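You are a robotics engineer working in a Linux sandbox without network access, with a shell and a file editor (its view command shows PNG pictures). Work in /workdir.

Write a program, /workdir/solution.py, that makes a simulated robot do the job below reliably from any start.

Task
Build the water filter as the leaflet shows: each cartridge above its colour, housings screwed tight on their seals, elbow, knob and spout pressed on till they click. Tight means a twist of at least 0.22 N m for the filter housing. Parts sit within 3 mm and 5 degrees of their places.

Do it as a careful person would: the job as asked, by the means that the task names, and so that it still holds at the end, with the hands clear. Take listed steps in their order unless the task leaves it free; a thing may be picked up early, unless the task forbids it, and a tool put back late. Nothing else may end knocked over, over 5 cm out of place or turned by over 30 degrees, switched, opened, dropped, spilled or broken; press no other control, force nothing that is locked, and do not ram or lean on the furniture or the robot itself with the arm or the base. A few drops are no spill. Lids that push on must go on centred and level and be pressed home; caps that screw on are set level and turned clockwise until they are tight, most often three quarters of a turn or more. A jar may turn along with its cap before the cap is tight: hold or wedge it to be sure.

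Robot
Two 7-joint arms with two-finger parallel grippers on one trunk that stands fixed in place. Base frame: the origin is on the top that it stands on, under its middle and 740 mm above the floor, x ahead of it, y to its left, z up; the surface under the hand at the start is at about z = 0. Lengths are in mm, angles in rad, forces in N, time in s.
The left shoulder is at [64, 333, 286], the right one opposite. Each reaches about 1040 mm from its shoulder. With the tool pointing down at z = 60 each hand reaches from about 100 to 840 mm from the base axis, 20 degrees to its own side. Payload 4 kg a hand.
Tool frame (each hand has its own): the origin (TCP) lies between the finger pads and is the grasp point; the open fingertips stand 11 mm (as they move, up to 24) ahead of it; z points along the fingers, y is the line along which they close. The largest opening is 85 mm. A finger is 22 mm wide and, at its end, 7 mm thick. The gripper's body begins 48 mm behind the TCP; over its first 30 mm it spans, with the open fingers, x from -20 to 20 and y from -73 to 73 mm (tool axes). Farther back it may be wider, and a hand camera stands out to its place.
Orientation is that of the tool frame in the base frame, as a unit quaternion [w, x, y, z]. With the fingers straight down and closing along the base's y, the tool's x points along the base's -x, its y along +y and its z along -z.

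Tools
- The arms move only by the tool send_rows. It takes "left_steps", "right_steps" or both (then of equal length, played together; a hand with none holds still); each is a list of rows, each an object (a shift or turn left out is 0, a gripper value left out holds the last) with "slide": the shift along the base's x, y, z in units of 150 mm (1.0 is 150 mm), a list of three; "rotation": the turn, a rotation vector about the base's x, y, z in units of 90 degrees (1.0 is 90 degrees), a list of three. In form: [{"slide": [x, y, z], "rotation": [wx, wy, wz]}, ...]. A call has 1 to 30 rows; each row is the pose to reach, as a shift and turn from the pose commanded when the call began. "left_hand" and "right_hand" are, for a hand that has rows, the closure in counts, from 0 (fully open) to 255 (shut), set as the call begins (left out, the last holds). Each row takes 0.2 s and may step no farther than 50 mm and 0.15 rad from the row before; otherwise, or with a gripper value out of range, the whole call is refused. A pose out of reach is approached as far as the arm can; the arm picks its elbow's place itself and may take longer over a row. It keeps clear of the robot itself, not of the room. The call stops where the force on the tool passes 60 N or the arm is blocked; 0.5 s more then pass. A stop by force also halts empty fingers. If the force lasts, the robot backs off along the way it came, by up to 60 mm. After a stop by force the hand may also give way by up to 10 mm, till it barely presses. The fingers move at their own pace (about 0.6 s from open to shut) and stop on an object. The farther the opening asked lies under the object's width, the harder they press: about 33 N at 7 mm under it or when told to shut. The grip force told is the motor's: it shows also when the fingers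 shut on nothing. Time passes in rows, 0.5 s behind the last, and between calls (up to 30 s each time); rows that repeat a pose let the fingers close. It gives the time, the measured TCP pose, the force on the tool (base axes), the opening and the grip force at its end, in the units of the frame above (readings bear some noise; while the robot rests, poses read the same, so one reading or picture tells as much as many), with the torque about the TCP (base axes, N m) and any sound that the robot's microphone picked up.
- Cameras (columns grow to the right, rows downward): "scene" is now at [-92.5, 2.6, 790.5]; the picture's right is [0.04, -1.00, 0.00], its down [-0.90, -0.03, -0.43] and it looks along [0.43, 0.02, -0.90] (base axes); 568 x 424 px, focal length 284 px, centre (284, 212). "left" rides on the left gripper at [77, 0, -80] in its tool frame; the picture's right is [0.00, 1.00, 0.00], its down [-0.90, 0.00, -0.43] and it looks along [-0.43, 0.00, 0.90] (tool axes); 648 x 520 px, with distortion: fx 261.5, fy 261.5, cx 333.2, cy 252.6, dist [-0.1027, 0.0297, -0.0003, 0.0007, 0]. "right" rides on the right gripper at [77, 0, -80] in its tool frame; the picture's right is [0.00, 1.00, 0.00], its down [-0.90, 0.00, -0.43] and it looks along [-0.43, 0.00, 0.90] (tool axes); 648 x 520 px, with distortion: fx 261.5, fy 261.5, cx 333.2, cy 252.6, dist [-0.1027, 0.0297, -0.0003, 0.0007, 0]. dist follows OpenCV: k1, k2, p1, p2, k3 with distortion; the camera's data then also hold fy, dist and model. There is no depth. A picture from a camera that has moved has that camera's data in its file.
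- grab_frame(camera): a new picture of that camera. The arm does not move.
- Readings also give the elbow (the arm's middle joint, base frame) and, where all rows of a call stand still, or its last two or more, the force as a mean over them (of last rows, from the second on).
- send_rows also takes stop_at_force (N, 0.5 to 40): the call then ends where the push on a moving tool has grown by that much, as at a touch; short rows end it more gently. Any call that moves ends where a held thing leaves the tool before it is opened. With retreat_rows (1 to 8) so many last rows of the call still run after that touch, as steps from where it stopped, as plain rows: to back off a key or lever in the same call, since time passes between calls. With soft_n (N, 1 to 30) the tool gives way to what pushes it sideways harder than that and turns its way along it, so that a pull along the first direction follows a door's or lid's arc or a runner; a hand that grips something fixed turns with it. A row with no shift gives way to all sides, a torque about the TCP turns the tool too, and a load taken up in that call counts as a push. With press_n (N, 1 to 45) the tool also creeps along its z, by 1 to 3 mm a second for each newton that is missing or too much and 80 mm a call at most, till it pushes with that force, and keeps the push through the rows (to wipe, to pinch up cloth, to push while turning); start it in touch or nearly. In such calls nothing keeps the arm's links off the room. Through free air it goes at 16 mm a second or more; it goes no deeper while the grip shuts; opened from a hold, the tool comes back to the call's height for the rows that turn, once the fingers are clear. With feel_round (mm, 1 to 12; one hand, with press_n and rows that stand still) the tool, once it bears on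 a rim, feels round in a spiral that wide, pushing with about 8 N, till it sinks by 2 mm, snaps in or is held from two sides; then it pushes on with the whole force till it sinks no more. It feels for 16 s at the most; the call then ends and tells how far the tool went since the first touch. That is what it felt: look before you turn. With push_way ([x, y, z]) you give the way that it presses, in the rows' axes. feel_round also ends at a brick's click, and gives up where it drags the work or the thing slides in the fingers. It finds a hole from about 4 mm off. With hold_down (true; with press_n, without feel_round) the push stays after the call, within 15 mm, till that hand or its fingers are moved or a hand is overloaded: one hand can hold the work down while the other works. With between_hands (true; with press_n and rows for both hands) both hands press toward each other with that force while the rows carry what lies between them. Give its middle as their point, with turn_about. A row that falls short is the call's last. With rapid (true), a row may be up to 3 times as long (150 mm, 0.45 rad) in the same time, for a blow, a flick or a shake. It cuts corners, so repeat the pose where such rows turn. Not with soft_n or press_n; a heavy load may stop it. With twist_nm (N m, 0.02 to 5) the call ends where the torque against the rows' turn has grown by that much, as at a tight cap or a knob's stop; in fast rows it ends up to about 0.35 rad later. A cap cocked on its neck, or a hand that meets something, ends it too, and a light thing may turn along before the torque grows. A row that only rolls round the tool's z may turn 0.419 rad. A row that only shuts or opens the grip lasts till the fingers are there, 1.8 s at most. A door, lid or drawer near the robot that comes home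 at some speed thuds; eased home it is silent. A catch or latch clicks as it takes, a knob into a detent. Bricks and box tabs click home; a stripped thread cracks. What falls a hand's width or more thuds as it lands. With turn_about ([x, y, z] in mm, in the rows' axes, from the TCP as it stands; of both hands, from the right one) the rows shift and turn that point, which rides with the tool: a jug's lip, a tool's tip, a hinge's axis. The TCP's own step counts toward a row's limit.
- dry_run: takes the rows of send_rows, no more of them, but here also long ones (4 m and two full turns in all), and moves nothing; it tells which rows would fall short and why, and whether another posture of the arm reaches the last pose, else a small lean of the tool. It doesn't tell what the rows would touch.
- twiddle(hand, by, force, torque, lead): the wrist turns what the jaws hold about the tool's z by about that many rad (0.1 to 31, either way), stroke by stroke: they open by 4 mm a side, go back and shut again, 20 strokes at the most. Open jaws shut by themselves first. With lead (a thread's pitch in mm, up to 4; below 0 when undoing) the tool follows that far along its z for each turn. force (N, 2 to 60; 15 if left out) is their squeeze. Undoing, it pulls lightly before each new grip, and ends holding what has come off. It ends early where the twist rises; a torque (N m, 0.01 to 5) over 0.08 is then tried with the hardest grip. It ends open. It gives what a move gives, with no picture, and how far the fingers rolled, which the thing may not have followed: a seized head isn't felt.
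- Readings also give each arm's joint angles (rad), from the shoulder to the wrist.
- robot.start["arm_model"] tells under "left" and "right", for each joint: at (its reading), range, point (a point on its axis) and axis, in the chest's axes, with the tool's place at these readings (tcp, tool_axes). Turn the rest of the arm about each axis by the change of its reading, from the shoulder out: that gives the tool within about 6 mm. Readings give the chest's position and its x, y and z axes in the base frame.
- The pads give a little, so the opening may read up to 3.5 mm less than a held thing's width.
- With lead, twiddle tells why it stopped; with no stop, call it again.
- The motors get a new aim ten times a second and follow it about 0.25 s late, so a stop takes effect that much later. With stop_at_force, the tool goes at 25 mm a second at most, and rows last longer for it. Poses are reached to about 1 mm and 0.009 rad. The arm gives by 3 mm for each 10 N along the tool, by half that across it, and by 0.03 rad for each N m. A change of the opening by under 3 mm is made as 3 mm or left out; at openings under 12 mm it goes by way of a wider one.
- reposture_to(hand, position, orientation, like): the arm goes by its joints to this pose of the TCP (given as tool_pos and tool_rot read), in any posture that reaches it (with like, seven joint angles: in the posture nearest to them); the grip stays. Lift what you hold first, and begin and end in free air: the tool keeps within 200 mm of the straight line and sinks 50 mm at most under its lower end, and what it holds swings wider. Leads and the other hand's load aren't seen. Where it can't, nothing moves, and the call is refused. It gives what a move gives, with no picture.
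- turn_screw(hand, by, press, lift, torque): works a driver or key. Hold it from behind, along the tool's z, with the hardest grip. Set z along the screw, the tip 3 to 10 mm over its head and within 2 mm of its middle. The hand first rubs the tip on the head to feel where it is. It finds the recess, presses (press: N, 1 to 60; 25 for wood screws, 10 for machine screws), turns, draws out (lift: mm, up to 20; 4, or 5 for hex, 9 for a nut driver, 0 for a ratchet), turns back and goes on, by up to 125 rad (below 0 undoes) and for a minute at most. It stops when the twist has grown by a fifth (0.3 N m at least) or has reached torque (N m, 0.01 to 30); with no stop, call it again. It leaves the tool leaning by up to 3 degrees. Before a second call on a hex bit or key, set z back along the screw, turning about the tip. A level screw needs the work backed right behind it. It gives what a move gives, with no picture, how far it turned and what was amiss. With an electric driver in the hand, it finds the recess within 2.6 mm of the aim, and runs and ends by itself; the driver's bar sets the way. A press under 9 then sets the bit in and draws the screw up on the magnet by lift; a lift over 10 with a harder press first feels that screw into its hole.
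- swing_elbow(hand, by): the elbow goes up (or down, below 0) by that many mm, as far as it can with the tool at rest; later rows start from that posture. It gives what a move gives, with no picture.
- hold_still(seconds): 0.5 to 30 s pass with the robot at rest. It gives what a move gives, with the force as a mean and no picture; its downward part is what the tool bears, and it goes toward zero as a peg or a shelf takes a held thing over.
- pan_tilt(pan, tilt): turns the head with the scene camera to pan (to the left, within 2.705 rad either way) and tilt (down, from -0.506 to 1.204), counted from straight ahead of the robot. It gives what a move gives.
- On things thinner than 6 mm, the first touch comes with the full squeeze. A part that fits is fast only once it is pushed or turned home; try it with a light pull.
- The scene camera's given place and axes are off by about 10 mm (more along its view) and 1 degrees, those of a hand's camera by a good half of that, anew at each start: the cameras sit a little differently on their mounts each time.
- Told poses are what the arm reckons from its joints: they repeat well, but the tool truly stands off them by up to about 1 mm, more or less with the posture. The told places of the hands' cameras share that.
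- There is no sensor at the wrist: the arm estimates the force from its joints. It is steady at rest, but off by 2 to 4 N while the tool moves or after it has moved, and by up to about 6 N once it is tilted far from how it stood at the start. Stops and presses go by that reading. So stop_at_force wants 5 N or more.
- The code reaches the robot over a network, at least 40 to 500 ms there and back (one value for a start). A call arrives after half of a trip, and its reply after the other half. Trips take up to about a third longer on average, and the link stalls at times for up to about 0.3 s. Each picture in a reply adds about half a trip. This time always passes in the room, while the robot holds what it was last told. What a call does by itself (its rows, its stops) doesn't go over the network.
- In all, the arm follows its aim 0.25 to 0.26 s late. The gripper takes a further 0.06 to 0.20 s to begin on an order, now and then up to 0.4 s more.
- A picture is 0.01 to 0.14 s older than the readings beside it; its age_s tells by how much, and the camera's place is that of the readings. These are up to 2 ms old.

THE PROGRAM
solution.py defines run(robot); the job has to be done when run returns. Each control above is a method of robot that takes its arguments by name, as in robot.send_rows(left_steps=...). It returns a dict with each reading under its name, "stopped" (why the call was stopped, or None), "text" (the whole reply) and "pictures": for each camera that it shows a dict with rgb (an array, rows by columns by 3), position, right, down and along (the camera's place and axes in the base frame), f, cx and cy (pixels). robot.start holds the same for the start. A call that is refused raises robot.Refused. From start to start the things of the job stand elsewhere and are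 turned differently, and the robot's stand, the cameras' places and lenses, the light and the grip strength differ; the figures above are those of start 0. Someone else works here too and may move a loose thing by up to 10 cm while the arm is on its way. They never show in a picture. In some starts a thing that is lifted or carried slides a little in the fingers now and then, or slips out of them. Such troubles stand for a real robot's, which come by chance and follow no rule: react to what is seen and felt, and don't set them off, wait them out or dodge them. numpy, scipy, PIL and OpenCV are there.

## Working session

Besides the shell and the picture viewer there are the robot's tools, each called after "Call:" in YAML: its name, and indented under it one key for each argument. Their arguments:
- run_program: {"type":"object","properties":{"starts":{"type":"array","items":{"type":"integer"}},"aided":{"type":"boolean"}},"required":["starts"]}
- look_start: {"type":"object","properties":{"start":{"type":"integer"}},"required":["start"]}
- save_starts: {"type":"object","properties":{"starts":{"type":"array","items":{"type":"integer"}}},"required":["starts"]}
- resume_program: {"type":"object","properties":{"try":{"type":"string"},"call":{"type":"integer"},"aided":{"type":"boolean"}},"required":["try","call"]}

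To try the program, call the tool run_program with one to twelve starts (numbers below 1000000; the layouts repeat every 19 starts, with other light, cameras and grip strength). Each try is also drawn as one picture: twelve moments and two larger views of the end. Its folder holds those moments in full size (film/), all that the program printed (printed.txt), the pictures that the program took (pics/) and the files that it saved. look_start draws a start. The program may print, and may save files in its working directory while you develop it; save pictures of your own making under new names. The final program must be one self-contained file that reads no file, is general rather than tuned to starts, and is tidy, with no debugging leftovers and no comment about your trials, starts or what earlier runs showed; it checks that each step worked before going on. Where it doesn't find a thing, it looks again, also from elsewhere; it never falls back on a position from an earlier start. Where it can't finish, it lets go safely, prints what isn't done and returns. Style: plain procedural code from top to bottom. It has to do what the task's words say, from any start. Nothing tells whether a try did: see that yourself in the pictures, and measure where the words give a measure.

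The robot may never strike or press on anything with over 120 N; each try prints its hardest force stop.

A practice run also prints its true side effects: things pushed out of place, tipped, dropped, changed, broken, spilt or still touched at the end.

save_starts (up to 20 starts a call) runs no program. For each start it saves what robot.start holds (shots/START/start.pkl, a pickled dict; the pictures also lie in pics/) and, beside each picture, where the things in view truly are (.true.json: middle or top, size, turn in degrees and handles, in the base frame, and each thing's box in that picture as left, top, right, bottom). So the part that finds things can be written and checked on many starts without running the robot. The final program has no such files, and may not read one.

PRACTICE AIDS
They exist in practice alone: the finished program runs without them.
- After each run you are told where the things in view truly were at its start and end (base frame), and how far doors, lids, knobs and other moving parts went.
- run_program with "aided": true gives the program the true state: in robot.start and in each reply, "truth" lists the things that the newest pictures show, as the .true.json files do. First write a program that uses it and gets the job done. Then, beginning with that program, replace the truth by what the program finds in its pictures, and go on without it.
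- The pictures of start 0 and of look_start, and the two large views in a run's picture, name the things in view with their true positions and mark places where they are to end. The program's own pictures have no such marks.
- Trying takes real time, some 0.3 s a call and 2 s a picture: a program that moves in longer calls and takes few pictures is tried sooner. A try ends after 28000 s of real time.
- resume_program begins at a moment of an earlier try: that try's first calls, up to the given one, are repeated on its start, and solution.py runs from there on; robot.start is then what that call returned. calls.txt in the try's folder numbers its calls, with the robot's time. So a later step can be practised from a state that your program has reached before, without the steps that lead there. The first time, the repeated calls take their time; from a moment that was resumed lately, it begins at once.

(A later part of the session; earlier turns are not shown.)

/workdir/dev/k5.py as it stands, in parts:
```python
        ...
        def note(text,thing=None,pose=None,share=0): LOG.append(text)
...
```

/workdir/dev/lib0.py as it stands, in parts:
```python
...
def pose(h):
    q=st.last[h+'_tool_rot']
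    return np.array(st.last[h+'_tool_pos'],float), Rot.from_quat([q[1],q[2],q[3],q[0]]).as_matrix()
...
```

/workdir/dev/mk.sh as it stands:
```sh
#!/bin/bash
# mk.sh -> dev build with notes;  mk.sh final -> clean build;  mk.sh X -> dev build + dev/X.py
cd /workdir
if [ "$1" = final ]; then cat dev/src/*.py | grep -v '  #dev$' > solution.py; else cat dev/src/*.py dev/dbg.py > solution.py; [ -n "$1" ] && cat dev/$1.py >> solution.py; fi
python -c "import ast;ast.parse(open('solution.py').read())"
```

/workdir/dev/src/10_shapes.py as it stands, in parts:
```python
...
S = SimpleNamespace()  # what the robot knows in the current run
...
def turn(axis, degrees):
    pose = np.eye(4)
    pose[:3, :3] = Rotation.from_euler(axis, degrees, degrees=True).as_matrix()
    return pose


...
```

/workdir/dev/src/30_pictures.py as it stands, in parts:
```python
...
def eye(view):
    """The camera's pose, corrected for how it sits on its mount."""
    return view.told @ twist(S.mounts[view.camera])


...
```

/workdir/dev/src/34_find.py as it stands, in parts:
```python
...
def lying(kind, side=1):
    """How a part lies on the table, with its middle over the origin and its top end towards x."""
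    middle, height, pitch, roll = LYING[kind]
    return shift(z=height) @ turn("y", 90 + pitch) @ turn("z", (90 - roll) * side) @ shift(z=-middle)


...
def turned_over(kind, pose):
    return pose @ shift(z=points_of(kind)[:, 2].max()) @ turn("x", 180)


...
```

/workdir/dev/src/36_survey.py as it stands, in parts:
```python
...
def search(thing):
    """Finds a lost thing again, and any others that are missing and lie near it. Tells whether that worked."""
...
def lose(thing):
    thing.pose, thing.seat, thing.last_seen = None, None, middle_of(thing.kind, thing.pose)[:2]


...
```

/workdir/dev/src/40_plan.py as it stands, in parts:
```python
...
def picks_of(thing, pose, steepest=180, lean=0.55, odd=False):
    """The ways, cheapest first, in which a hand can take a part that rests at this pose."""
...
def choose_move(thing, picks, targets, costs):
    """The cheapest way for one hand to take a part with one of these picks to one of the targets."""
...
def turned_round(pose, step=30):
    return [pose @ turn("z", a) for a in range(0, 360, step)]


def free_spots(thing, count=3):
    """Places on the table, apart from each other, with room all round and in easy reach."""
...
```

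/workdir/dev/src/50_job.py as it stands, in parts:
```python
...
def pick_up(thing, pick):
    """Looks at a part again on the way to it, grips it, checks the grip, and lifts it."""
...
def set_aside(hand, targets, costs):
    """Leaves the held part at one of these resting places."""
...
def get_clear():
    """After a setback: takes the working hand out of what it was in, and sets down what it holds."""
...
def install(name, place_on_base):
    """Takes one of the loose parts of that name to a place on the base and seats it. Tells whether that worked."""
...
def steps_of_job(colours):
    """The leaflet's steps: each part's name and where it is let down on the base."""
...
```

```bash
cd /workdir; cat dev/src/40_plan.py
```

```text
# ---------------------------------------------------------------- choosing grips

RISE = {"seal": 35, "cartridge": 40, "housing": 105, "knob": 35, "elbow": 35, "spout": 35}  # start of the way down
STEEPEST = {"seal": 0, "cartridge": 55, "housing": 0, "knob": 45, "elbow": 45, "spout": 75}  # tilt of the last grip
STROKE = 90  # degrees by which a housing is screwed on at a time
# Ways to take a part: the frame of the pinch, the width there, how far the pinch lies behind the fingertips, how far
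# a slanting hand is set aside, the fingers' tilts from the frame's z, the hand's turns round that axis, and a cost.
ALL_ROUND, FINELY, ACROSS, ASKEW = range(0, 360, 30), range(0, 360, 15), (90, 270), (75, 90, 105, 255, 270, 285)
TAKES = {
    "seal": [(shift(0, 22.5, 2.5) @ turn("x", -lean), 5, bite, 0, (0,), ALL_ROUND, cost)
             for lean, bite, cost in ((0, 2.2, 0), (20, 3, 0), (30, 3.2, 1.5))],
    "cartridge": [(shift(z=68), 33, 14, 0, (0, 20), ALL_ROUND, 0),
                  (shift(z=60), 33, 12, 0, (40, 55, 70, 90), FINELY, 0),
                  (shift(z=40), 33, 12, 0, (90, 110, 130), FINELY, 1)],
    "housing": [(shift(z=76), 49, 13, 0, (0,), ALL_ROUND, 0), (shift(z=62), 49, 13, 0, (35, 45, 60, 75), FINELY, 0),
                (shift(z=48), 49, 13, 0, (90, 105, 120, 135), FINELY, 0)],
    "knob": [(shift(z=14), 26, 8, 0, (0, 20), ALL_ROUND, 0), (shift(z=14), 26, 6, 0, (32, 45, 60), ALL_ROUND, 0.5),
             (shift(z=12), 26, 8, 0, (90,), ALL_ROUND, 1), (shift(z=9), 26, 6, 0, (120, 135, 160), ALL_ROUND, 1)],
    "elbow": [(shift(8.75, 0, 32.5), 34.5, 12, 0, (0, 15), ACROSS, 0), (shift(z=30), 17, 10, 0, (0,), (0, 180), 0.5),
              (shift(8.75, 0, 32.5), 34.5, 8, 8.5, (30, 45, 65, 90, 115, 135), ACROSS, 0.3),
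              (shift(z=20.6) @ turn("y", 90), 41.3, 8, 6, (50, 70, 90, 110, 130), ACROSS, 1.5)],
    "spout": [(shift(z=28), 23, 9, 5.5, (45, 60, 75, 90, 105, 120, 135), ASKEW, 0),
              (shift(z=30), 23, 8, 0, (50, 70), (0, 30, 60, 120, 150, 210, 240, 300, 330), 1),
              *[(shift(x, 0, z), 9, 7, 4, (70, 90, 110), ASKEW, 8 + x / 20) for x, z in ((0, 59), (0, 85), (52, 95))]],
}


def back(tools, distance):
    """Tool poses drawn back along the fingers."""
    return tools @ shift(z=-distance)


def lowest(tools, balls):
    """How low these spheres, which ride on the tool, reach at each of its poses."""
    return (place(tools, balls[:, :3])[..., 2] - balls[:, 3]).min(-1)


def part_gap(kind, pose, centres, radii):
    """The least gap, for each row of spheres, to a part at this pose."""
    return np.min([(depth_field(piece, pose, centres) - radii).min(1) for piece in SHAPES[kind]], 0)


@cache
def grips_of(kind):
    """For each way to take a part, its grips. Those of one family differ only by a turn round the part's axis."""
    lists = []
    for frame, width, bite, aside, tilts, turns, cost in TAKES[kind]:
        grips, bulk = [], hand_balls(width + 9)
        bulk = bulk[bulk[:, 2] < -15]
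        for tilt, flip, a in product(tilts, (0, 180), turns):
            pinch = turn("z", a) @ frame if kind in ROUND else frame @ turn("z", a)
            offset = shift(aside * np.cos(np.radians(tilt)), 0, bite - tip_reach(width))
            tool = pinch @ turn("y", 180 - tilt) @ offset @ turn("z", flip)
            centres = np.array([place(back(tool, distance), bulk[:, :3]) for distance in (0, 15, 30)])
            if part_gap(kind, np.eye(4), centres, bulk[:, 3]).min() > 1 and (tilt or not flip or kind == "seal"):
                grips.append(SimpleNamespace(tool=tool, width=width, bite=bite, tilt=tilt, cost=cost + tilt / 45,
                                             family=(len(lists), tilt, flip, a * (kind not in ROUND))))
        lists.append(grips)
    return lists


def odd_grips(kind, pose):
    """Like grips_of, for a part that is hemmed in at this pose: pinches of any piece of it, at any slant."""
    pinches = [(frame_along(place(pose @ piece.pose, z * UP[None])[0], (pose @ piece.pose)[:3, 2]), 2 * piece.half[0])
               for piece in SHAPES[kind] if piece.half[1] > 3.5
               for z in np.arange(-(piece.half[1] // 9), piece.half[1] // 9 + 1) * 7]
    angles = np.array(list(product(FINELY, range(0, 181, 15), (0, 180))))
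    turns = np.tile(np.eye(4), (len(angles), 1, 1))
    turns[:, :3, :3] = Rotation.from_euler("ZYZ", angles, degrees=True).as_matrix()
    ways = [(frame @ turns, width) for frame, width in pinches]
    if kind == "cartridge":  # end to end
        ways.append((pose @ shift(z=40) @ turn("x", 90) @ np.array([turn("y", a) for a in FINELY]), 80))
    lists = []
    for frames, width in ways:
        frames, balls = frames[(frames[:, 2, 2] < -0.2) & (np.abs(frames[:, 2, 1]) < 0.55)], hand_balls(width + 3)
        tools = np.vstack([inverse(pose) @ frames @ shift(aside, 0, 7 - tip_reach(width)) for aside in (0, -7, 7)])
        centres = np.hstack([place(back(tools, distance), balls[:, :3]) for distance in (0, 15)])
        gaps = part_gap(kind, np.eye(4), centres, np.tile(balls[:, 3], 2))
        lists.append([SimpleNamespace(tool=tools[k], width=width, bite=7, tilt=180, family=(len(lists), k % 3),
                                      cost=2 * (k >= len(frames)) + 20 / width + 2 * (pose[2] @ tools[k, :, 2]) + 2)
                      for k in np.flatnonzero(gaps > 0)])
    return lists


def grip_gap(hand, thing, tools, width, opening, floor=1):
    """The least gap round the hand as it comes to these poses, or leaves them, with that opening."""
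    if thing.kind == "seal":  # the fingertips may touch what it lies on
        tools = shift(z=3) @ tools
    wide = hand_balls(min(opening, OPEN))
    gap = np.where((lowest(tools, np.vstack([wide, finger_balls(width)])) > floor) & (tools[:, 2, 2] < 0.1), FAR, -1.0)
    for distance in (0, 20, 45):
        alive = np.flatnonzero(gap > 0)
        if len(alive):
            centres = place(back(tools[alive], distance), wide[:, :3])
            gap[alive] = np.minimum.reduce([gap[alive], room_gap(centres, wide[:, 3], thing, table=False),
                                            trunk_gap(centres, wide[:, 3], BESIDE[hand])])
    return gap


def picks_of(thing, pose, steepest=180, lean=0.55, odd=False):
    """The ways, cheapest first, in which a hand can take a part that rests at this pose."""
    picks, lean = {}, lean if abs(pose[2, 2]) < 0.995 or thing.kind == "seal" else 0.2
    for grips, hand in product(odd_grips(thing.kind, pose) if odd else grips_of(thing.kind), HANDS):
        grips = [grip for grip in grips
                 if grip.tilt <= steepest and pose[2] @ grip.tool[:, 2] < 0.1 and abs(pose[2] @ grip.tool[:, 1]) < lean]
        if not grips:
            continue
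        tools, width = pose @ np.array([grip.tool for grip in grips]), grips[0].width
        floor = lowest(tools, np.vstack([finger_balls(min(width + 15, OPEN)), finger_balls(width)]))
        shy = np.clip((1.3 - floor) / np.maximum(-tools[:, 2, 2], 0.1), 0, max(grips[0].bite - 4, 0))  # of the table
        tools[:, :3, 3] -= shy[:, None] * tools[:, :3, 2]
        costs, openings = np.full(len(grips), np.inf), np.zeros(len(grips))
        for spare, extra in ((13, 0),) if thing.kind == "seal" else ((24, 0), (15, 0.5), (9, 1.5), (6, 4))[odd:3 + odd]:
            gap = grip_gap(hand, thing, tools, width, width + spare)
            cost = np.where(gap > 1.5, extra + 0.3 * np.maximum(10 - gap, 0), np.inf)
            openings[cost < costs] = width + spare
            costs = np.minimum(costs, cost)
        costs += [grip.cost for grip in grips] + 4 * np.abs(tools[:, 2, 1]) + 0.1 * shy
        clear = np.argsort(costs)[:min(np.isfinite(costs).sum(), 30 if odd else len(costs))]
        ways = [[back(tool, 50), tool, shift(z=50) @ tool] for tool in tools[clear]]
        for cost, index, joints in rank_ways(hand, ways, costs[clear]):
            k = clear[index]
            pick = SimpleNamespace(hand=hand, grip=grips[k], hold=back(grips[k].tool, shy[k]), opening=openings[k],
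                                   joints=joints, cost=cost)
            picks.setdefault((hand, grips[k].family), pick)
    return sorted(picks.values(), key=lambda pick: pick.cost)


def hooked(target, in_hand, tilt, beyond):
    """The tool's pose that holds a seal over a neck with its far side tilted down and set out beyond the neck,
    and with the inner fingertip just above the rim."""
    hold = inverse(in_hand)
    pinch = turn("z", heading(hold[:3, 3])) @ shift(24)
    tool = target @ pinch @ shift(-beyond) @ turn("y", -tilt) @ inverse(pinch) @ hold
    tip = np.array([(x, y * np.sign(in_hand[1, 3]), tip_reach(7)) for x in (-11, 11) for y in (3.6, 10.6)])
    return shift(z=target[2, 3] - place(tool, tip)[:, 2].min()) @ tool


def choose_put(hand, thing, in_hand, width, targets, costs):
    """The best of these target poses for a part that the hand holds in this way."""
    if not targets:
        return None
    tools = np.array(targets) @ inverse(in_hand)
    ends = np.array([hooked(target, in_hand, 7, 0) for target in targets]) if thing.kind == "seal" else tools
    gap = grip_gap(hand, thing, ends, width, width + 9, -1)
    clear = np.flatnonzero(gap > 1.5)
    rolls = (0, -STROKE / 2, -STROKE, -STROKE / 2) if thing.kind == "housing" and targets[0][2, 3] > DECK else (0,)
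    ways = [[shift(z=RISE[thing.kind]) @ t, *[end @ turn("z", angle) for angle in rolls], back(end, 50)]
            for t, end in zip(tools[clear], ends[clear])]
    for cost, index, joints in rank_ways(hand, ways, (costs + 0.3 * np.maximum(10 - gap, 0))[clear]):
        return SimpleNamespace(target=targets[clear[index]], joints=joints, cost=cost)
    return None


def choose_move(thing, picks, targets, costs):
    """The cheapest way for one hand to take a part with one of these picks to one of the targets."""
    best = None
    for pick in picks:
        if best and pick.cost + min(costs) + 1 > best.cost:
            break
        put = choose_put(pick.hand, thing, inverse(pick.hold), pick.grip.width, targets, costs)
        if put and (not best or pick.cost + put.cost < best.cost):
            best = SimpleNamespace(pick=pick, targets=targets, costs=costs, cost=pick.cost + put.cost, last=False)
    return best


def turned_round(pose, step=30):
    return [pose @ turn("z", a) for a in range(0, 360, step)]


def free_spots(thing, count=3):
    """Places on the table, apart from each other, with room all round and in easy reach."""
    x, y = (v.ravel() for v in np.meshgrid(np.arange(130, 520, 15.0), S.base.pose[1, 3] + np.arange(-400, 360, 15.0)))
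    room = np.full(len(x), np.inf)
    for z in (5, 40, 110):
        centres = np.c_[x, y, np.full(len(x), z)][:, None]
        gaps = [np.minimum(room_gap(centres, r, thing, table=False), trunk_gap(centres, r + 40)) for r in (0, FAR)]
        room = np.minimum(room, np.where(gaps[0] < FAR, gaps[0], FAR + gaps[1]))
    reach = np.array([np.hypot(x - 60, y - side) for side in (330, -330)])
    score = (room - 0.15 * np.maximum(reach - 620, 0).sum(0) - 0.2 * np.maximum(330 - reach, 0).sum(0)
             - 0.02 * np.linalg.norm(np.c_[x, y] - S.base.pose[:2, 3], axis=1))
    score[room < 45] = -np.inf
    spots = []
    while len(spots) < count and np.isfinite(score.max()):
        best = np.argmax(score)
        spots.append(shift(x[best], y[best]))
        score[np.hypot(x - x[best], y - y[best]) < 110] = -np.inf
    return spots


def rests(thing, pose):
    """Where a part can be left between two grips: upright places, then ones where it lies on the same side as at
    this pose. Each is a list of like poses."""
    spots = free_spots(thing)
    if thing.kind == "seal":
        return [turned_round(shift(z=7) @ spot) for spot in spots], []
    if thing.kind in ROUND:
        upright = [turned_round(spot) for spot in spots]
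    else:
        taken = [other.pose[:3, 3] for other in S.things if other.pose is not None and other is not thing]
        stands = [S.board.pose @ shift(0, y, STAND_TOP - STEM_LENGTH) for y in STANDS]
        upright = [[turned] for stand in stands for turned in turned_round(stand, 45)
                   if all(np.linalg.norm(stand[:3, 3] - point) > 15 for point in taken)]
    flat = [turned @ lying(thing.kind, 1 if pose[2, 1] * lying(thing.kind)[2, 1] > -0.5 else -1)
            for spot in spots for turned in turned_round(spot, 45)]
    step = 360 if thing.kind not in ROUND else 30 if pose[2, 2] < -0.9 else 180
    return upright, [turned_round(rest, step) for rest in flat]


def resting_places(thing, pose):
    """All poses at which a part may be left for a while, and their costs. As a last resort it is let down
    turned as it is at this pose, to settle as it will."""
    upright, flat = rests(thing, pose)
    as_it_is = shift(*-middle_of(thing.kind, pose)[:2], -place(pose, points_of(thing.kind))[:, 2].min()) @ pose
    spares = [[turned @ as_it_is for turned in turned_round(spot, 45)] for spot in free_spots(thing)]
    raised = [[shift(z=9) @ spare for spare in poses] for poses in spares]
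    groups = (upright, 0 if thing.kind in ROUND else 8), (flat, 4), (spares, 20), (raised, 26)
    places = [(rest, cost) for group, cost in groups for poses in group for rest in poses]
    return [rest for rest, _ in places], np.array([cost for _, cost in places], float)


def plan_clearing(thing):
    """A move that takes a part from where it is to a free place, or None."""
    targets, costs = resting_places(thing, thing.pose)
    for odd in (False, True) if targets else ():
        move = choose_move(thing, picks_of(thing, thing.pose, odd=odd)[:12], targets, costs)
        if move:
            return move
    return None


def shove_starts(thing, frame, opening):
    """Tool poses with the fingertips just behind a part, to shove it along the frame's x, and their costs."""
    leans, tilts, asides = (0, -10, 10, -17, 17, -25, 25), (0, -15, 15, -30, 30), (0, -4, 4, -8, 8)
    ways = np.array(list(product(leans, tilts, range(0, 360, 90), asides)))
    tools, fingers = np.tile(np.eye(4), (len(ways), 1, 1)), finger_balls(opening)
    tools[:, :3, :3] = Rotation.from_euler("XYZ", ways[:, :3] + (0, 180, 0), degrees=True).as_matrix()
    tools[:, 1, 3] = ways[:, 3]
    tools = back(frame @ tools, tip_reach(opening))
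    tools[:, 2, 3] += max(place(thing.pose, points_of(thing.kind))[:, 2].min(), 0) + 2.5 - lowest(tools, fingers)
    for _ in range(45):
        gaps = part_gap(thing.kind, thing.pose, place(tools, fingers[:, :3]), fingers[:, 3])
        tools[gaps < 4, :3, 3] -= 2 * frame[:3, 0]
    return tools, np.abs(ways) @ (0.03, 0.03, 0, 0.15) + ways[:, 2] % 180 / 45 + 2 * (opening == 0)


def plan_shove(thing):
    """For a part that no grip fits: a shove over the table to where it has more room, or None."""
    points, balls, lengths = place(thing.pose, points_of(thing.kind)), balls_of(thing.kind), np.arange(15, 181, 15.0)
    middle = np.average(place(thing.pose, balls[:, :3]), 0, balls[:, 3] ** 2)
    snug, shoves = min(room_gap(points[None], 0, thing, table=False)[0], 0) - 1, []
    for angle, opening in product(heading(S.base.pose[:3, 0]) + np.arange(0, 360, 15), (14, 0)):
        frame = shift(*middle) @ turn("z", angle)
        slides = lengths[:, None, None] * frame[:3, 0]
        free = np.cumprod(room_gap(points + slides, 0, thing, table=False) > snug).sum()
        if free < 2:
            continue
        (tools, costs), column = shove_starts(thing, frame, opening), middle + np.outer((20, 60, 110), UP)
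        for slide in np.vstack([np.zeros(3), slides[:free, 0]]):
            gap = grip_gap("left" if middle[1] > 0 else "right", thing, shift(*slide) @ tools, opening, opening)
            tools, costs = tools[gap > 1.5], np.maximum(costs, costs - 0.3 * (gap - 6))[gap > 1.5]
            if not len(tools):
                break
            room = room_gap((column + slide)[:, None], 30, thing, table=False).mean()
            if np.linalg.norm(slide) > 20:
                shoves.append((costs.min() + 0.03 * np.linalg.norm(slide) - 0.3 * room, slide, opening, tools, costs))
    fallback = None
    for _, slide, opening, tools, costs in sorted(shoves, key=lambda shove: shove[0])[:25]:
        order = np.argsort(costs)[:20]
        ways = [[back(tool, 50), tool, shift(*slide) @ tool, back(shift(*slide) @ tool, 50)] for tool in tools[order]]
        options = [(cost, hand, tools[order[index]], joints) for hand in HANDS
                   for cost, index, joints in rank_ways(hand, ways, costs[order])[:1]]
        if options:
            _, hand, tool, joints = min(options, key=lambda option: option[0])
            shove = SimpleNamespace(hand=hand, tool=tool, joints=joints, opening=opening, slide=slide)
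            if len(picks_of(thing, shift(*slide) @ thing.pose)) > 1:
                return shove
            fallback = fallback or shove
    return fallback


def gets_walled_in(thing):
    """Whether a part lies so near the base that it could not be gripped once the housings stand."""
    if (np.abs(place(inverse(S.base.pose), middle_of(thing.kind, thing.pose)[None])[0, :2]) > (160, 210)).any():
        return False
    furniture = S.furniture
    S.furniture = furniture + [turned([(27.2, DECK), (27.2, 131)], S.base.pose @ shift(y=y)) for y in NECKS]
    picks, S.furniture = picks_of(thing, thing.pose), furniture
    return len(picks) < 2


def plan_next_move(thing, goals):
    """The first move on the cheapest way to one of the goals, by way of up to three resting places; or None."""
    picks = picks_of(thing, thing.pose)
    targets, costs, steepest = goals, np.zeros(len(goals)), STEEPEST[thing.kind]
    best = choose_move(thing, [pick for pick in picks if pick.grip.tilt <= steepest], targets, costs)
    if best:
        best.last = True
    upright, flat = rests(thing, thing.pose)
    for level, places in enumerate((upright + flat * (thing.kind == "spout"), flat, upright + flat), 1):
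        if not picks or best and best.cost < picks[0].cost + 8 * level:
            break
        onward = []
        for poses in sorted(places, key=lambda poses: S.dice.random())[:24]:
            move = len(onward) < 6 and choose_move(thing, picks_of(thing, poses[0], steepest, 0.2)[:8], targets, costs)
            if move:
                onward.append((poses, move.cost + 5))
        if onward:
            targets = [pose for poses, _ in onward for pose in poses]
            costs, steepest = np.array([cost for poses, cost in onward for _ in poses]), 90
            move = choose_move(thing, picks, targets, costs)
            best = move if move and (not best or move.cost < best.cost) else best
    return best
```

```bash
cd /workdir; cat dev/src/50_job.py
```

```text
# ---------------------------------------------------------------- handling parts

DOWN = [0, 0, -1]
# How high above its place a part first meets it.
ENTRY = {"seal": 8, "cartridge": 16, "housing": 6, "knob": 12, "elbow": 14, "spout": 14}


def refind(hand, thing):
    """Measures a part from where the hand is; gives up the approach if it or a neighbour has been moved."""
    view = look(hand)
    moved = [other for other in S.things if other.kind in TAKES and other.pose is not None and other.seat is None
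             and other is not thing and seems_gone(other, view)]
    before = middle_of(thing.kind, thing.pose)
    least = 0.3 if thing.kind == "cartridge" else 0.42  # a cartridge's caps show faintly
    if not confirm(thing, [view], least=least) or wrong_way_round(thing, thing.pose, [view]):
        moved.append(thing)
    ray = unit(before - eye(view)[:3, 3])
    along = (middle_of(thing.kind, thing.pose) - before) @ ray
    if ray[2] > -0.67 and abs(along) < 5:  # a low view tells little of how far off the part is
        thing.pose = shift(*-along * ray) @ thing.pose
    for other in moved:
        lose(other)
    if moved:
        raise Setback(f"the {moved[0].name} is not where it was")


def pick_up(thing, pick):
    """Looks at a part again on the way to it, grips it, checks the grip, and lifts it."""
    hand, grip = pick.hand, pick.grip
    S.hand = hand
    set_width(hand, pick.opening)
    travel(hand, pick.joints, back(thing.pose @ pick.hold, 50))
    for distance in (25, 0):
        refind(hand, thing)
        tool = back(thing.pose @ pick.hold, distance)
        stopped = glide(hand, tool, 6, stop_at_force=25)["stopped"]
        if stopped and np.linalg.norm(tool_pose(hand)[:3, 3] - tool[:3, 3]) > 3:
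            lose(thing)
            raise Setback(f"the hand met something on its way to the {thing.name}")
    if thing.kind == "seal" and abs(pick.hold[2, 1]) < 0.1:  # the fingertips just touch what the seal lies on
        glide(hand, back(tool, -2), 1)
        send(hand, [(max(tool_pose(hand)[2, 3] - back(tool, -2)[2, 3], 0) * UP, np.zeros(3))])
    set_width(hand, 0)
    if abs(width_of(hand) - grip.width - 1) > 4:
        set_width(hand, pick.opening)
        lose(thing)
        raise Setback(f"the {thing.name} was not gripped as meant")
    view, tool = look(hand), tool_pose(hand)
    thing.pose, thing.width = tool @ inverse(pick.hold), width_of(hand)
    if thing.kind != "seal":  # a seal centres itself between the pads
        confirm(thing, [view], 1)
    thing.in_hand = thing.looks = inverse(tool) @ thing.pose
    thing.pose, thing.fallen, thing.taken_at, S.held[hand], S.clicked = None, False, tool, thing, False
    if thing.kind != "seal":
        thing.looks = fit_held(hand, view, thing.in_hand)[0]
    note("looks", thing, tool @ thing.looks, 0)  #dev
    glide(hand, shift(z=50) @ tool, 8)


def fit_held(hand, view, start, slip=(0, 0, 0), swing=0.5):
    """Fits the held part's pose in the tool's frame, from a start that has slipped between the pads: along x and z,
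    and about y. Also gives the share of its outline that fits, less a toll for how far it has slipped."""
    thing, tool = S.held[hand], tool_pose(hand)
    pinch = shift(z=tip_reach(thing.width) - 8)
    slipped = pinch @ shift(slip[0], 0, slip[1]) @ turn("y", slip[2]) @ inverse(pinch) @ start
    pose, share = fit([view], thing, tool @ slipped, [1, 0.3, 1, 0.3, swing, 0.3], (6, 4, 3, 2, 2), tool @ pinch)
    change = inverse(tool @ pinch) @ pose @ inverse(thing.looks) @ pinch
    toll = min(0.01 * np.linalg.norm(change[:3, 3]), 0.08) + min(0.02 * angle_between(change[:3, 2], UP), 0.14)
    return inverse(tool) @ pose, share - toll


def measure_seal(hand, view):
    """Looks how a held seal has swung about the place where it is pinched."""
    seal, tool = S.held[hand], tool_pose(hand)
    pinch = tool @ shift(z=tip_reach(7) - 2.5)
    fits = [fit([view], seal, pinch @ turn("x", swing) @ inverse(pinch) @ tool @ seal.looks, [0.3, 0.3, 0.4, 6, 3, 2],
                (6, 4, 3, 2, 2), pinch) for swing in (0, -8, 8)]
    pose, share = best_of(fits)
    note("held prior", seal, tool @ seal.looks, 0)  #dev
    note("held fit", seal, pose, share)  #dev
    if share > 0.6:
        seal.in_hand, view.held = inverse(tool) @ pose, [(seal, pose)]


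def measure_held(hand, view):
    """Looks whether the part has slid or swung between the fingers since it was gripped, and allows for that."""
    thing, tool = S.held[hand], tool_pose(hand)
    if thing.kind == "seal":
        return measure_seal(hand, view)
    unmoved = fit([view], thing, tool @ thing.looks, np.full(6, 0.01), (2,))[1]
    fits = [fit_held(hand, view, thing.looks)]
    for reach, enough in ((6, 0.8), (24, 0.5)):
        if max(unmoved, best_of(fits)[1]) < enough:
            slides = range(-reach, reach + 1, 6)
            fits += [fit_held(hand, view, thing.looks, (x, z, 0))
                     for x, z in product(slides, slides) if 0 < np.hypot(x, z) < reach + 4]
            fits += [fit_held(hand, view, start, (0, 0, angle), 2)
                     for start in (thing.looks, best_of(fits)[0]) for angle in (0, -7, 7, -14, 14, -22, 22)]
    looks, share = best_of(fits)
    note(f"held {len(fits)} prior", thing, tool @ thing.in_hand, unmoved)  #dev
    if share > max(unmoved + 0.08, 0.3):
        thing.in_hand, thing.looks = looks @ inverse(thing.looks) @ thing.in_hand, looks
        view.held = [(thing, tool @ looks)]
        note("SLID", thing, tool @ thing.in_hand, share)  #dev


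def carry(hand, targets, costs, support, tries=2):
    """Takes the held part over the best of the targets, lines it up just above it, and gives that target."""
    thing = S.held[hand]
    measure_held(hand, look(hand))
    put = choose_put(hand, thing, thing.in_hand, thing.width, targets, costs)
    if not put:
        raise Setback(f"the {thing.name} cannot be put down as it is held")
    target = put.target
    travel(hand, put.joints, shift(z=RISE[thing.kind]) @ target @ inverse(thing.in_hand))
    if support is None and thing.kind not in ROUND and target[2, 2] > 0.9:
        support = S.board
    low = ENTRY[thing.kind] * (support is not None) + 4
    for height in (low + 4, low):
        view = look(hand)
        measure_held(hand, view)
        if support:
            before = support.pose
            seen = confirm(support, [view], 0.7, 0.3)
            if not seen and not (tries and relocate(support)):
                raise Setback(f"the {support.name} is not where it was")
            target = support.pose @ inverse(before) @ target
            if not seen:
                return carry(hand, [target], np.zeros(1), support, tries - 1)
        tool = target @ inverse(thing.in_hand)
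        glide(hand, shift(z=max(tool_pose(hand)[2, 3] - tool[2, 3], height)) @ tool)
        glide(hand, shift(z=height) @ tool, 8)
    return target, support


def height_over(hand, target):
    """How far the held part still is above the target."""
    return (tool_pose(hand) @ S.held[hand].in_hand)[2, 3] - target[2, 3]


def press(hand, force, **options):
    send(hand, stand_still(8), press_n=force, push_way=DOWN, **options)


def lower(hand, target, into_hole):
    """Sets the held part down, feeling for the hole if it meets a rim."""
    thing = S.held[hand]
    glide(hand, shift(z=-1) @ target @ inverse(thing.in_hand), 1.5, stop_at_force=8)
    if height_over(hand, target) > 1.5 and not S.clicked:
        press(hand, 6)
    if into_hole and height_over(hand, target) > ENTRY[thing.kind] / 2 and not S.clicked:
        press(hand, 10, feel_round=5)
    if height_over(hand, target) > 8 and not S.clicked:
        measure_held(hand, look(hand))
        if height_over(hand, target) > 8:
            raise Setback(f"the {thing.name} does not go down into its place")


def let_go(hand, pose, spare=10):
    thing, S.held[hand] = S.held[hand], None
    thing.pose = pose
    set_width(hand, thing.width + spare)


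def draw_back(hand):
    glide(hand, back(tool_pose(hand), 50), 10)


def set_aside(hand, targets, costs):
    """Leaves the held part at one of these resting places."""
    thing = S.held[hand]
    target, support = carry(hand, targets, costs, None)
    try:
        lower(hand, target, support is not None)
    except Setback:
        S.furniture.append(rod(target[:3, 3] * [1, 1, 0], target[:3, 3] + 10 * UP, 25))  # something unseen stands there
        raise
    let_go(hand, shift(z=-target[2, 3]) @ target if thing.kind == "seal" else target)
    draw_back(hand)
    refind(hand, thing)


def shove_clear(thing):
    """Shoves a part that is hemmed in out into the open. It then has to be found anew."""
    shove = plan_shove(thing)
    if not shove:
        raise Setback(f"no grip found for the {thing.name}")
    note(f"shove {shove.hand} {shove.slide} {shove.opening}", thing, thing.pose, 0)  #dev
    hand = S.hand = shove.hand
    set_width(hand, shove.opening)
    travel(hand, shove.joints, back(shove.tool, 50))
    if not glide(hand, shove.tool, 6, stop_at_force=15)["stopped"]:
        glide(hand, shift(*shove.slide) @ shove.tool, 6, stop_at_force=15)
        glide(hand, shift(*-4 * unit(shove.slide)) @ tool_pose(hand))
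        thing.pose = shift(*tool_pose(hand)[:2, 3] - shove.tool[:2, 3]) @ thing.pose
    draw_back(hand)
    lose(thing)


def get_clear():
    """After a setback: takes the working hand out of what it was in, and sets down what it holds."""
    hand = S.hand
    thing, tool = S.held[hand], tool_pose(hand)
    if thing:
        if tool[2, 3] < 250:
            glide(hand, shift(z=RISE[thing.kind]) @ tool, 8)
        set_aside(hand, *resting_places(thing, thing.taken_at @ thing.in_hand))
    elif tool[2, 3] < 200:
        draw_back(hand)


def give_up():
    """Leaves the hands empty; a part that finds no resting place is set down on what is under it."""
    try:
        get_clear()
    except Setback:
        hand = S.hand
        if S.held[hand]:
            glide(hand, shift(z=-tool_pose(hand)[2, 3]) @ tool_pose(hand), 5, stop_at_force=8)
            let_go(hand, None)
        draw_back(hand)


# ---------------------------------------------------------------- seating parts

def seal_as_it_lies(hand, seal):
    """How a seal is seen round its neck, flat on the deck or hung askew on the rim, and how well that fits."""
    view = look(hand)
    confirm(S.base, [view], 1)
    fits = [fit([view], seal, seal.pose, [0.7, 0.7, 0.3, 0.3, 0.3, 0.1], (4, 3, 2, 2))]
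    for angle, (out, up, tilt) in product(range(0, 360, 45), ((0, 10, 14), (-3, 13.5, 24))):
        hung = seal.pose @ turn("z", angle) @ shift(out, 0, up) @ turn("y", -tilt) @ shift(z=-2.7)
        fits.append(fit([view], seal, hung, [1, 1, 2, 6, 6, 0.1], (4, 3, 2, 2)))
    note(f"flat {fits[0][1]:.2f}", seal, *best_of(fits))  #dev
    return best_of(fits)


def pat(hand, seal, angle):
    """Presses a seal's high side, which lies in that direction, down to the rim, then outward and on down the neck."""
    ways = list(product((0, 180), (0, -15, 15)))
    tips = shift(*seal.pose[:3, 3] + 45 * UP) @ turn("z", angle + 90)
    tools = [back(tips @ turn("z", flip) @ turn("y", 180 - tilt), tip_reach(38)) for flip, tilt in ways]
    set_width(hand, 38)
    if go_to_one_of(hand, tools, [abs(tilt) / 3 for _, tilt in ways], 5):
        above = tool_pose(hand)
        glide(hand, shift(z=-28) @ above, 2.5, stop_at_force=10)
        set_width(hand, 46)
        glide(hand, shift(z=-39) @ above, 2, stop_at_force=10)
        glide(hand, shift(z=25) @ above, 10)


def seat_seal(hand, seal, target):
    """Hooks the seal's far side over the neck, draws it snug, levels it and lets it drop.
    If it then hangs askew, pats it down."""
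    level = hooked(target, seal.in_hand, 0, 0)
    near_side = (level @ seal.in_hand)[2, 3] + 2.5
    last_tilt = np.clip(1.35 * (near_side - NECK_TOP + 2.5), 0, 10)  # keeps the far side under the rim
    note(f"VAR lean {np.degrees(np.arcsin(abs(seal.looks[1, 2]))):.0f} near {near_side:.1f} tilt {last_tilt:.1f}")  #dev
    for tilt, beyond, height, step in ((14, 4.5, 8, 8), (14, 4.5, 0, 2), (14, -1.5, 0, 1), (last_tilt, -3, 0, 0.5)):
        glide(hand, shift(z=height) @ hooked(target, seal.in_hand, tilt, beyond), step)
    let_go(hand, shift(z=DECK - target[2, 3]) @ target, 7)
    seal.seat = inverse(S.base.pose) @ seal.pose
    glide(hand, shift(z=65) @ level, 8)
    for pats_left in range(4, -1, -1):
        pose, share = seal_as_it_lies(hand, seal)
        if share > 0.6 and middle_of("seal", pose)[2] < DECK + 7:
            return
        if share < 0.4 or not pats_left:
            break
        pat(hand, seal, heading(-pose[:3, 2]))
    lose(seal)
    raise Setback("the seal does not lie flat round its neck")


def seat_cartridge(hand, cartridge, target):
    lower(hand, target, True)
    press(hand, 8)
    let_go(hand, target)
    draw_back(hand)


def roll(hand, angle, step):
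    """Turns the tool about its own axis, by that many degrees."""
    spin, count = tool_pose(hand)[:3, 2] * np.radians(angle), int(abs(angle) / step) + 1
    return send(hand, [(np.zeros(3), spin * k / count) for k in range(1, count + 1)])


def stroke(hand, end, way):
    """Screws down (1) or undoes (-1) by one stroke. A turn of the wrist also swings the elbow, so all strokes stay
    short of the tool's pose `end`. Gives the rad turned, and whether the twist rose to that of a tight housing."""
    first = end @ turn("z", -STROKE * (way > 0))
    set_width(hand, 66)
    roll(hand, heading((inverse(tool_pose(hand)) @ first)[:3, 0]), 15)
    reply = call("twiddle", hand=hand, by=way * float(np.radians(STROKE)), force=30, torque=0.35, lead=3 * way)
    return abs(reply["fingers rolled"]), "torque asked for" in str(reply["stopped"])


def wrench(hand):
    """Turns a housing on with the hardest grip, until the wrist has borne well over the twist that counts as tight."""
    for _ in range(3):
        set_width(hand, 0)
        borne = roll(hand, 11.5, 1.5)[hand + "_torque"][2]
        eased = set_width(hand, 70)[hand + "_torque"][2]
        note(f"wrench {borne - eased:.2f}")  #dev
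        if borne - eased > 0.6:
            return
        roll(hand, -11.5, 15)


def seat_housing(hand, housing, target):
    """Sets the housing level on the thread and turns it clockwise till it is tight, which takes two turns.
    If it binds sooner, or never, it is undone again."""
    lower(hand, target, True)
    let_go(hand, target)
    grips = [target @ grip.tool for grip in grips_of("housing")[0]]
    end = min(grips, key=lambda tool: angle_between(tool[:3, 0], tool_pose(hand)[:3, 0]))
    glide(hand, end)
    rolled = binds = 0
    while binds < 3 and rolled < 20:
        angle, tight = stroke(hand, end, 1)
        rolled, binds = rolled + angle, binds + (angle < 1 or tight)
        if tight and rolled > 11.5:
            housing.pose = shift(z=-6) @ target
            wrench(hand)
            return draw_back(hand)
    for _ in range(int(min(rolled, 14) / np.radians(STROKE)) + 2):
        stroke(hand, end, -1)
    set_width(hand, 70)
    raise Setback("the housing does not come tight")


def press_till_click(hand, forces):
    for force in forces:
        if not S.clicked:
            press(hand, force)


def press_home(hand, part, target):
    """Presses a part home with the grip, and lets go.
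    If the fingers slide before it clicks, presses with their tips on its shoulder."""
    press_till_click(hand, (16, 22, 28))
    tool = tool_pose(hand)
    let_go(hand, shift(z=-1) @ target)
    draw_back(hand)
    if not S.clicked:
        if part.kind == "spout":
            tool = shift(z=38) @ target @ inverse(part.in_hand)
            glide(hand, back(tool, 50))
            glide(hand, tool, 8)
            set_width(hand, 13)
        else:
            top = target @ shift(z=points_of(part.kind)[:, 2].max())
            set_width(hand, 0)
            glide(hand, shift(*(top[:3, 3] - tool[:3, 3] - (tip_reach(0) + 4) * tool[:3, 2])) @ tool, 8)
        press_till_click(hand, (20, 30, 40))
        glide(hand, shift(z=6) @ tool_pose(hand), 3)
        set_width(hand, 35)
        draw_back(hand)
    if not S.clicked:
        raise Setback(f"the {part.name} did not click")


def turn_of(part):
    """By how many degrees a pressed-on part is seen to be turned from the way in which it should point."""
    views = look_round(*part.pose[:2, 3])
    confirm(S.base, views, 1.5)
    fits = [fit(views, part, part.pose @ turn("z", angle), [0.5, 0.5, 0.5, 0.3, 0.3, 10], (4, 3, 2, 2), part.pose)
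            for angle in (0, -8, 8, -16, 16)]
    pose, share = best_of(fits)
    note("turn", part, pose, share)  #dev
    return heading((inverse(part.pose) @ pose)[:3, 0]) * (share > 0.45)


def seat_click(hand, part, target):
    """Presses a part on till it clicks.
    If it then points the wrong way, turns it about its stem and presses it home again."""
    lower(hand, target, True)
    joints = joints_of(hand)
    press_home(hand, part, target)
    part.seat = inverse(S.base.pose) @ part.pose
    for _ in range(0 if part.kind in ROUND else 3):
        angle = turn_of(part)
        if abs(angle) < 3:
            break
        tool = part.pose @ turn("z", angle) @ inverse(part.in_hand)
        set_width(hand, part.width + 10)
        travel(hand, converge(hand, joints[None], back(tool, 50), 6)[0][0], back(tool, 50))
        glide(hand, tool, 6, stop_at_force=25)
        set_width(hand, 0)
        glide(hand, part.pose @ turn("z", -1.5 * np.sign(angle)) @ inverse(part.in_hand), 1)
        S.held[hand] = part
        press_home(hand, part, shift(z=1) @ part.pose)


SEATING = {"seal": seat_seal, "cartridge": seat_cartridge, "housing": seat_housing,
           "knob": seat_click, "elbow": seat_click, "spout": seat_click}


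def check_seated(hand, part):
    """Looks whether the base has shifted and, for a part that was not felt to go fast, whether it sits in its place."""
    part.seat, views = inverse(S.base.pose) @ part.pose, [look(hand)]
    if not confirm(S.base, views, 1.5):
        relocate(S.base)
    note("seated", part, part.pose, 0)  #dev
    if part.kind != "cartridge":
        return
    for again in (False, True):
        views = look_round(*part.pose[:2, 3]) if again else views
        pose, share = fit(views, part, part.pose, [1, 1, 1, 1.5, 1.5, 5], (6, 4, 3, 2, 2))
        if share > 0.35 and apart(part.kind, pose, part.pose) < 4:
            return
    lose(part)
    raise Setback(f"the {part.name} is not seen in its place")


def in_the_way(part, goal):
    """Whether a loose part lies where something is to be put."""
    balls = balls_of(part.kind)
    centres = place(part.pose, balls[:, :3]) - goal[:3, 3]
    return ((np.hypot(centres[:, 0], centres[:, 1]) - balls[:, 3] < 27) & (centres[:, 2] > -25)).any()


def fell_into_place(parts, place_on_base):
    """Whether one of these seals lies flat round the neck already."""
    seat = shift(*place_on_base[:2, 3], DECK)
    for part in parts:
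        if part.kind == "seal" and apart("seal", part.pose, S.base.pose @ seat) < 4:
            part.seat, part.pose = seat, S.base.pose @ seat
            return True
    return False


def next_move(parts, goals):
    """The part, of some that are alike, that is easiest to take on to the goals, and its next move if it has one.

    Other loose parts are moved first if they are in the way, would get walled in, or leave no room for a grip.
    """
    others = [other for other in S.things if other.kind in TAKES and other.pose is not None and other.seat is None
              and other not in parts]
    for other in others:
        walled_in = parts[0].kind == "cartridge" != other.kind and gets_walled_in(other)
        move = (walled_in or in_the_way(other, goals()[0])) and plan_clearing(other)
        if move:
            return other, move
    options, parts = [], [part for part in parts if in_the_way(part, goals()[0])] or parts
    for part in sorted(parts, key=lambda part: (part.pose[2, 2] < 0.9, distance_between(part, S.base))):
        if not any(move and move.last for _, move in options):
            options.append((part, plan_next_move(part, goals())))
    for other in sorted(others, key=lambda other: distance_between(other, parts[0])):
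        if not any(move for _, move in options) and distance_between(other, parts[0]) < 130:
            options.append((other, plan_clearing(other)))
    options = [(part, move) for part, move in options if move]
    return min(options, key=lambda option: option[1].cost) if options else (parts[0], plan_clearing(parts[0]))


def install(name, place_on_base):
    """Takes one of the loose parts of that name to a place on the base and seats it. Tells whether that worked."""
    parts = [part for part in S.things if part.name == name and part.seat is None]

    def goals():
        goal = S.base.pose @ place_on_base
        return turned_round(goal) if parts[0].kind in ROUND else [goal]

    setbacks, stuck = 0, False
    for _ in range(24):
        S.doubt = 1.5 * max(setbacks - 1, 0)
        try:
            if stuck:
                get_clear()
            stuck = False
            for part in S.things:
                if part.pose is None and (part in parts or part.last_seen is not None) and not search(part):
                    raise Setback(f"the {part.name} was not found")
            if any(part.seat is not None for part in parts) or fell_into_place(parts, place_on_base):
                return True
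            part, move = next_move(parts, goals)
            if not move:
                shove_clear(part)
                continue
            hand = move.pick.hand
            note(f"move {part.name} {hand} {move.pick.grip.family} open {move.pick.opening} last {move.last} cost {move.cost:.1f}")  #dev
            pick_up(part, move.pick)
            if move.last:
                SEATING[part.kind](hand, part, carry(hand, goals(), np.zeros(len(goals())), S.base)[0])
                check_seated(hand, part)
                return True
            set_aside(hand, move.targets, move.costs)
            parts = [part] if part in parts else parts
        except Setback as why:
            print(f"{name}: {why}")
            note(f"SETBACK {why}")  #dev
            for part in parts:
                if part.seat is not None and not S.clicked:
                    lose(part)
            setbacks, stuck = setbacks + 1, True
            if setbacks > 8:
                break
    return False


# ---------------------------------------------------------------- the job

THINGS = [("base", "filter base", ("white",)), ("board", "seal board", ("orange",)),
          *[("housing", "housing", ("blue", "bluish"))] * 3,
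          *[("cartridge", f"{paint} cartridge", (paint,)) for paint in ("orange", "black", "white")],
          ("knob", "knob", ("red",)), ("elbow", "elbow", ("blue",)), *[("seal", "seal", ("black",))] * 3,
          ("spout", "spout", ("grey",))]


class Thing(Record):
    """A thing on the table. Its pose is None while it is held or lost; its seat is its pose on the base."""
    pose = in_hand = looks = taken_at = width = seat = last_seen = None
    fallen = False


def begin(robot):
    """Starts knowing nothing of where things are."""
    S.robot, S.read, S.dice = robot, dict(robot.start), np.random.default_rng(0)
    chest = np.array(robot.start["chest position"])
    S.arms = {hand: learn_arm(robot.start["arm_model"][hand], chest) for hand in HANDS}
    S.tints = {camera: [] for camera in ("scene", *HANDS)}
    S.mounts = {camera: np.zeros(6) for camera in S.tints}
    S.things = [Thing(kind=kind, name=name, paints=paints) for kind, name, paints in THINGS]
    S.base, S.board = S.things[:2]
    S.held, S.barred = dict.fromkeys(HANDS), {hand: [] for hand in HANDS}
    S.hand, S.clutter, S.doubt, S.clicked = "left", None, 0, False


def steps_of_job(colours):
    """The leaflet's steps: each part's name and where it is let down on the base."""
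    return ([("seal", shift(0, y, NECK_TOP + 0.3)) for y in NECKS]
            + [(f"{colour} cartridge", shift(0, y, DECK)) for colour, y in zip(colours, NECKS)]
            + [("housing", shift(0, y, 45)) for y in NECKS]
            + [("knob", shift(*STEM, 39)), ("elbow", shift(*INLET, 37) @ turn("z", 180)),
               ("spout", shift(*OUTLET, 37) @ turn("z", 180))])


def run(robot):
    begin(robot)
    for _ in range(3):
        try:
            find_base_from_head()
            survey()
            steps = steps_of_job(read_bars())
            break
        except Setback as why:
            print("Looking round:", why)
            note(f"SETBACK {why}")  #dev
    else:
        print("Not done: nothing is built")
        return
    while steps and install(*steps[0]):
        steps.pop(0)
    try:
        if steps:
            print("Not done:", ", ".join(name for name, _ in steps))
            give_up()
        for hand in HANDS:
            park(hand)
    except Setback as why:
        print("Could not draw back:", why)
```

```bash
cd /workdir/dev; cat > x7.py <<'E'
exec(open('/workdir/dev/resume.py').read())
FROM=('055_start104',696)
def body():
    k=S.things[8]
    for rest in (lying('knob'), turned_over('knob',np.eye(4))):
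        for attempt in range(4):
            try:
                if k.pose is None and not S.held[S.hand]: search(k)
                targets=[t@rest for spot in free_spots(k) for t in turned_round(spot,45)]
                targets=[t@turn('z',a) for t in targets for a in range(0,360,30)]
                move=choose_move(k,picks_of(k,k.pose),targets,np.zeros(len(targets)))
                note(f"move {move.pick.hand} {move.pick.grip.family}")
                pick_up(k,move.pick); set_aside(move.pick.hand,move.targets,move.costs)
                break
            except Setback as why:
                print('test setback',why); get_clear()
        p=k.pose; lose(k); print(search(k),'axis was',p[:3,2],'is',k.pose[:3,2])
    k.pose=turned_over('knob',k.pose)   # a wrong belief
    print(install(*steps_of_job(['white','black','orange'])[-3]))
E
./mk.sh x7
```

```text
(no output)
```

Call:
resume_program:
  try: "055_start104"
  call: 696
  aided: true

```text
start 104: the program ran to its end; ended at 1671 s after 263 calls; force stops 0; side effects: none; picture: runs/061_start104/film.png
truly, at the start (base frame, mm): housing seal middle [256.0, 164.0, 19.0], turned -91.0 degrees; sediment cartridge middle [42.0, -188.0, 40.0], turned 129.0 degrees; housing seal middle [254.0, 79.0, 19.0], turned -91.0 degrees; carbon cartridge middle [146.0, -1.0, 40.0], turned 163.0 degrees; housing seal middle [253.0, -6.0, 19.0], turned -91.0 degrees; mineral cartridge middle [453.0, 205.0, 40.0], turned 147.0 degrees; filter housing middle [348.0, 316.0, 26.0], turned 180.0 degrees; filter housing middle [140.0, 197.0, 26.0], turned 55.0 degrees; filter housing middle [191.0, 365.0, 26.0], turned 33.0 degrees; inlet elbow middle [265.0, 433.0, 8.0], turned 150.0 degrees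; valve knob middle [428.0, -154.0, 12.0], turned 20.0 degrees; swivel spout middle [112.0, -147.0, 9.0], turned 48.0 degrees; filter base middle [365.0, 60.0, 25.0], turned -90.0 degrees; seal board middle [254.0, 79.0, 12.0], turned -91.0 degrees; filter leaflet middle [605.0, 116.0, 133.0], turned -94.0 degrees; tap cover middle [400.0, -335.0, 19.0], turned -90.0 degrees
truly, at the end (base frame, mm): housing seal middle [364.0, -25.0, 36.0], turned -91.0 degrees; sediment cartridge middle [363.0, 146.0, 74.0], turned 170.0 degrees; housing seal middle [363.0, 147.0, 36.0], turned -58.0 degrees; carbon cartridge middle [364.0, 61.0, 74.0], turned -148.0 degrees; housing seal middle [363.0, 62.0, 36.0], turned -56.0 degrees; mineral cartridge middle [363.0, -24.0, 74.0], turned 119.0 degrees; filter housing middle [363.0, 146.0, 85.0], turned -170.0 degrees; filter housing middle [364.0, -24.0, 85.0], turned 76.0 degrees; filter housing middle [363.0, 61.0, 85.0], turned 122.0 degrees; valve knob middle [340.0, -82.0, 50.0], turned 57.0 degrees; swivel spout middle [112.0, -147.0, 9.0], turned 48.0 degrees; filter base middle [363.0, 61.0, 25.0], turned -90.0 degrees; seal board middle [255.0, 79.0, 12.0], turned -91.0 degrees; knurled clamp ring middle [320.0, -340.0, 12.0], turned -90.0 degrees; new tap cartridge middle [243.0, -345.0, 37.0], turned -90.0 degrees; tap cover middle [400.0, -335.0, 19.0], turned -90.0 degrees
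True axis was [ 1.   -0.05 -0.  ] is [ 1.    0.01 -0.  ]
True axis was [-0. -0. -1.] is [ 0.  0. -1.]
knob: the knob is not where it was
True
```

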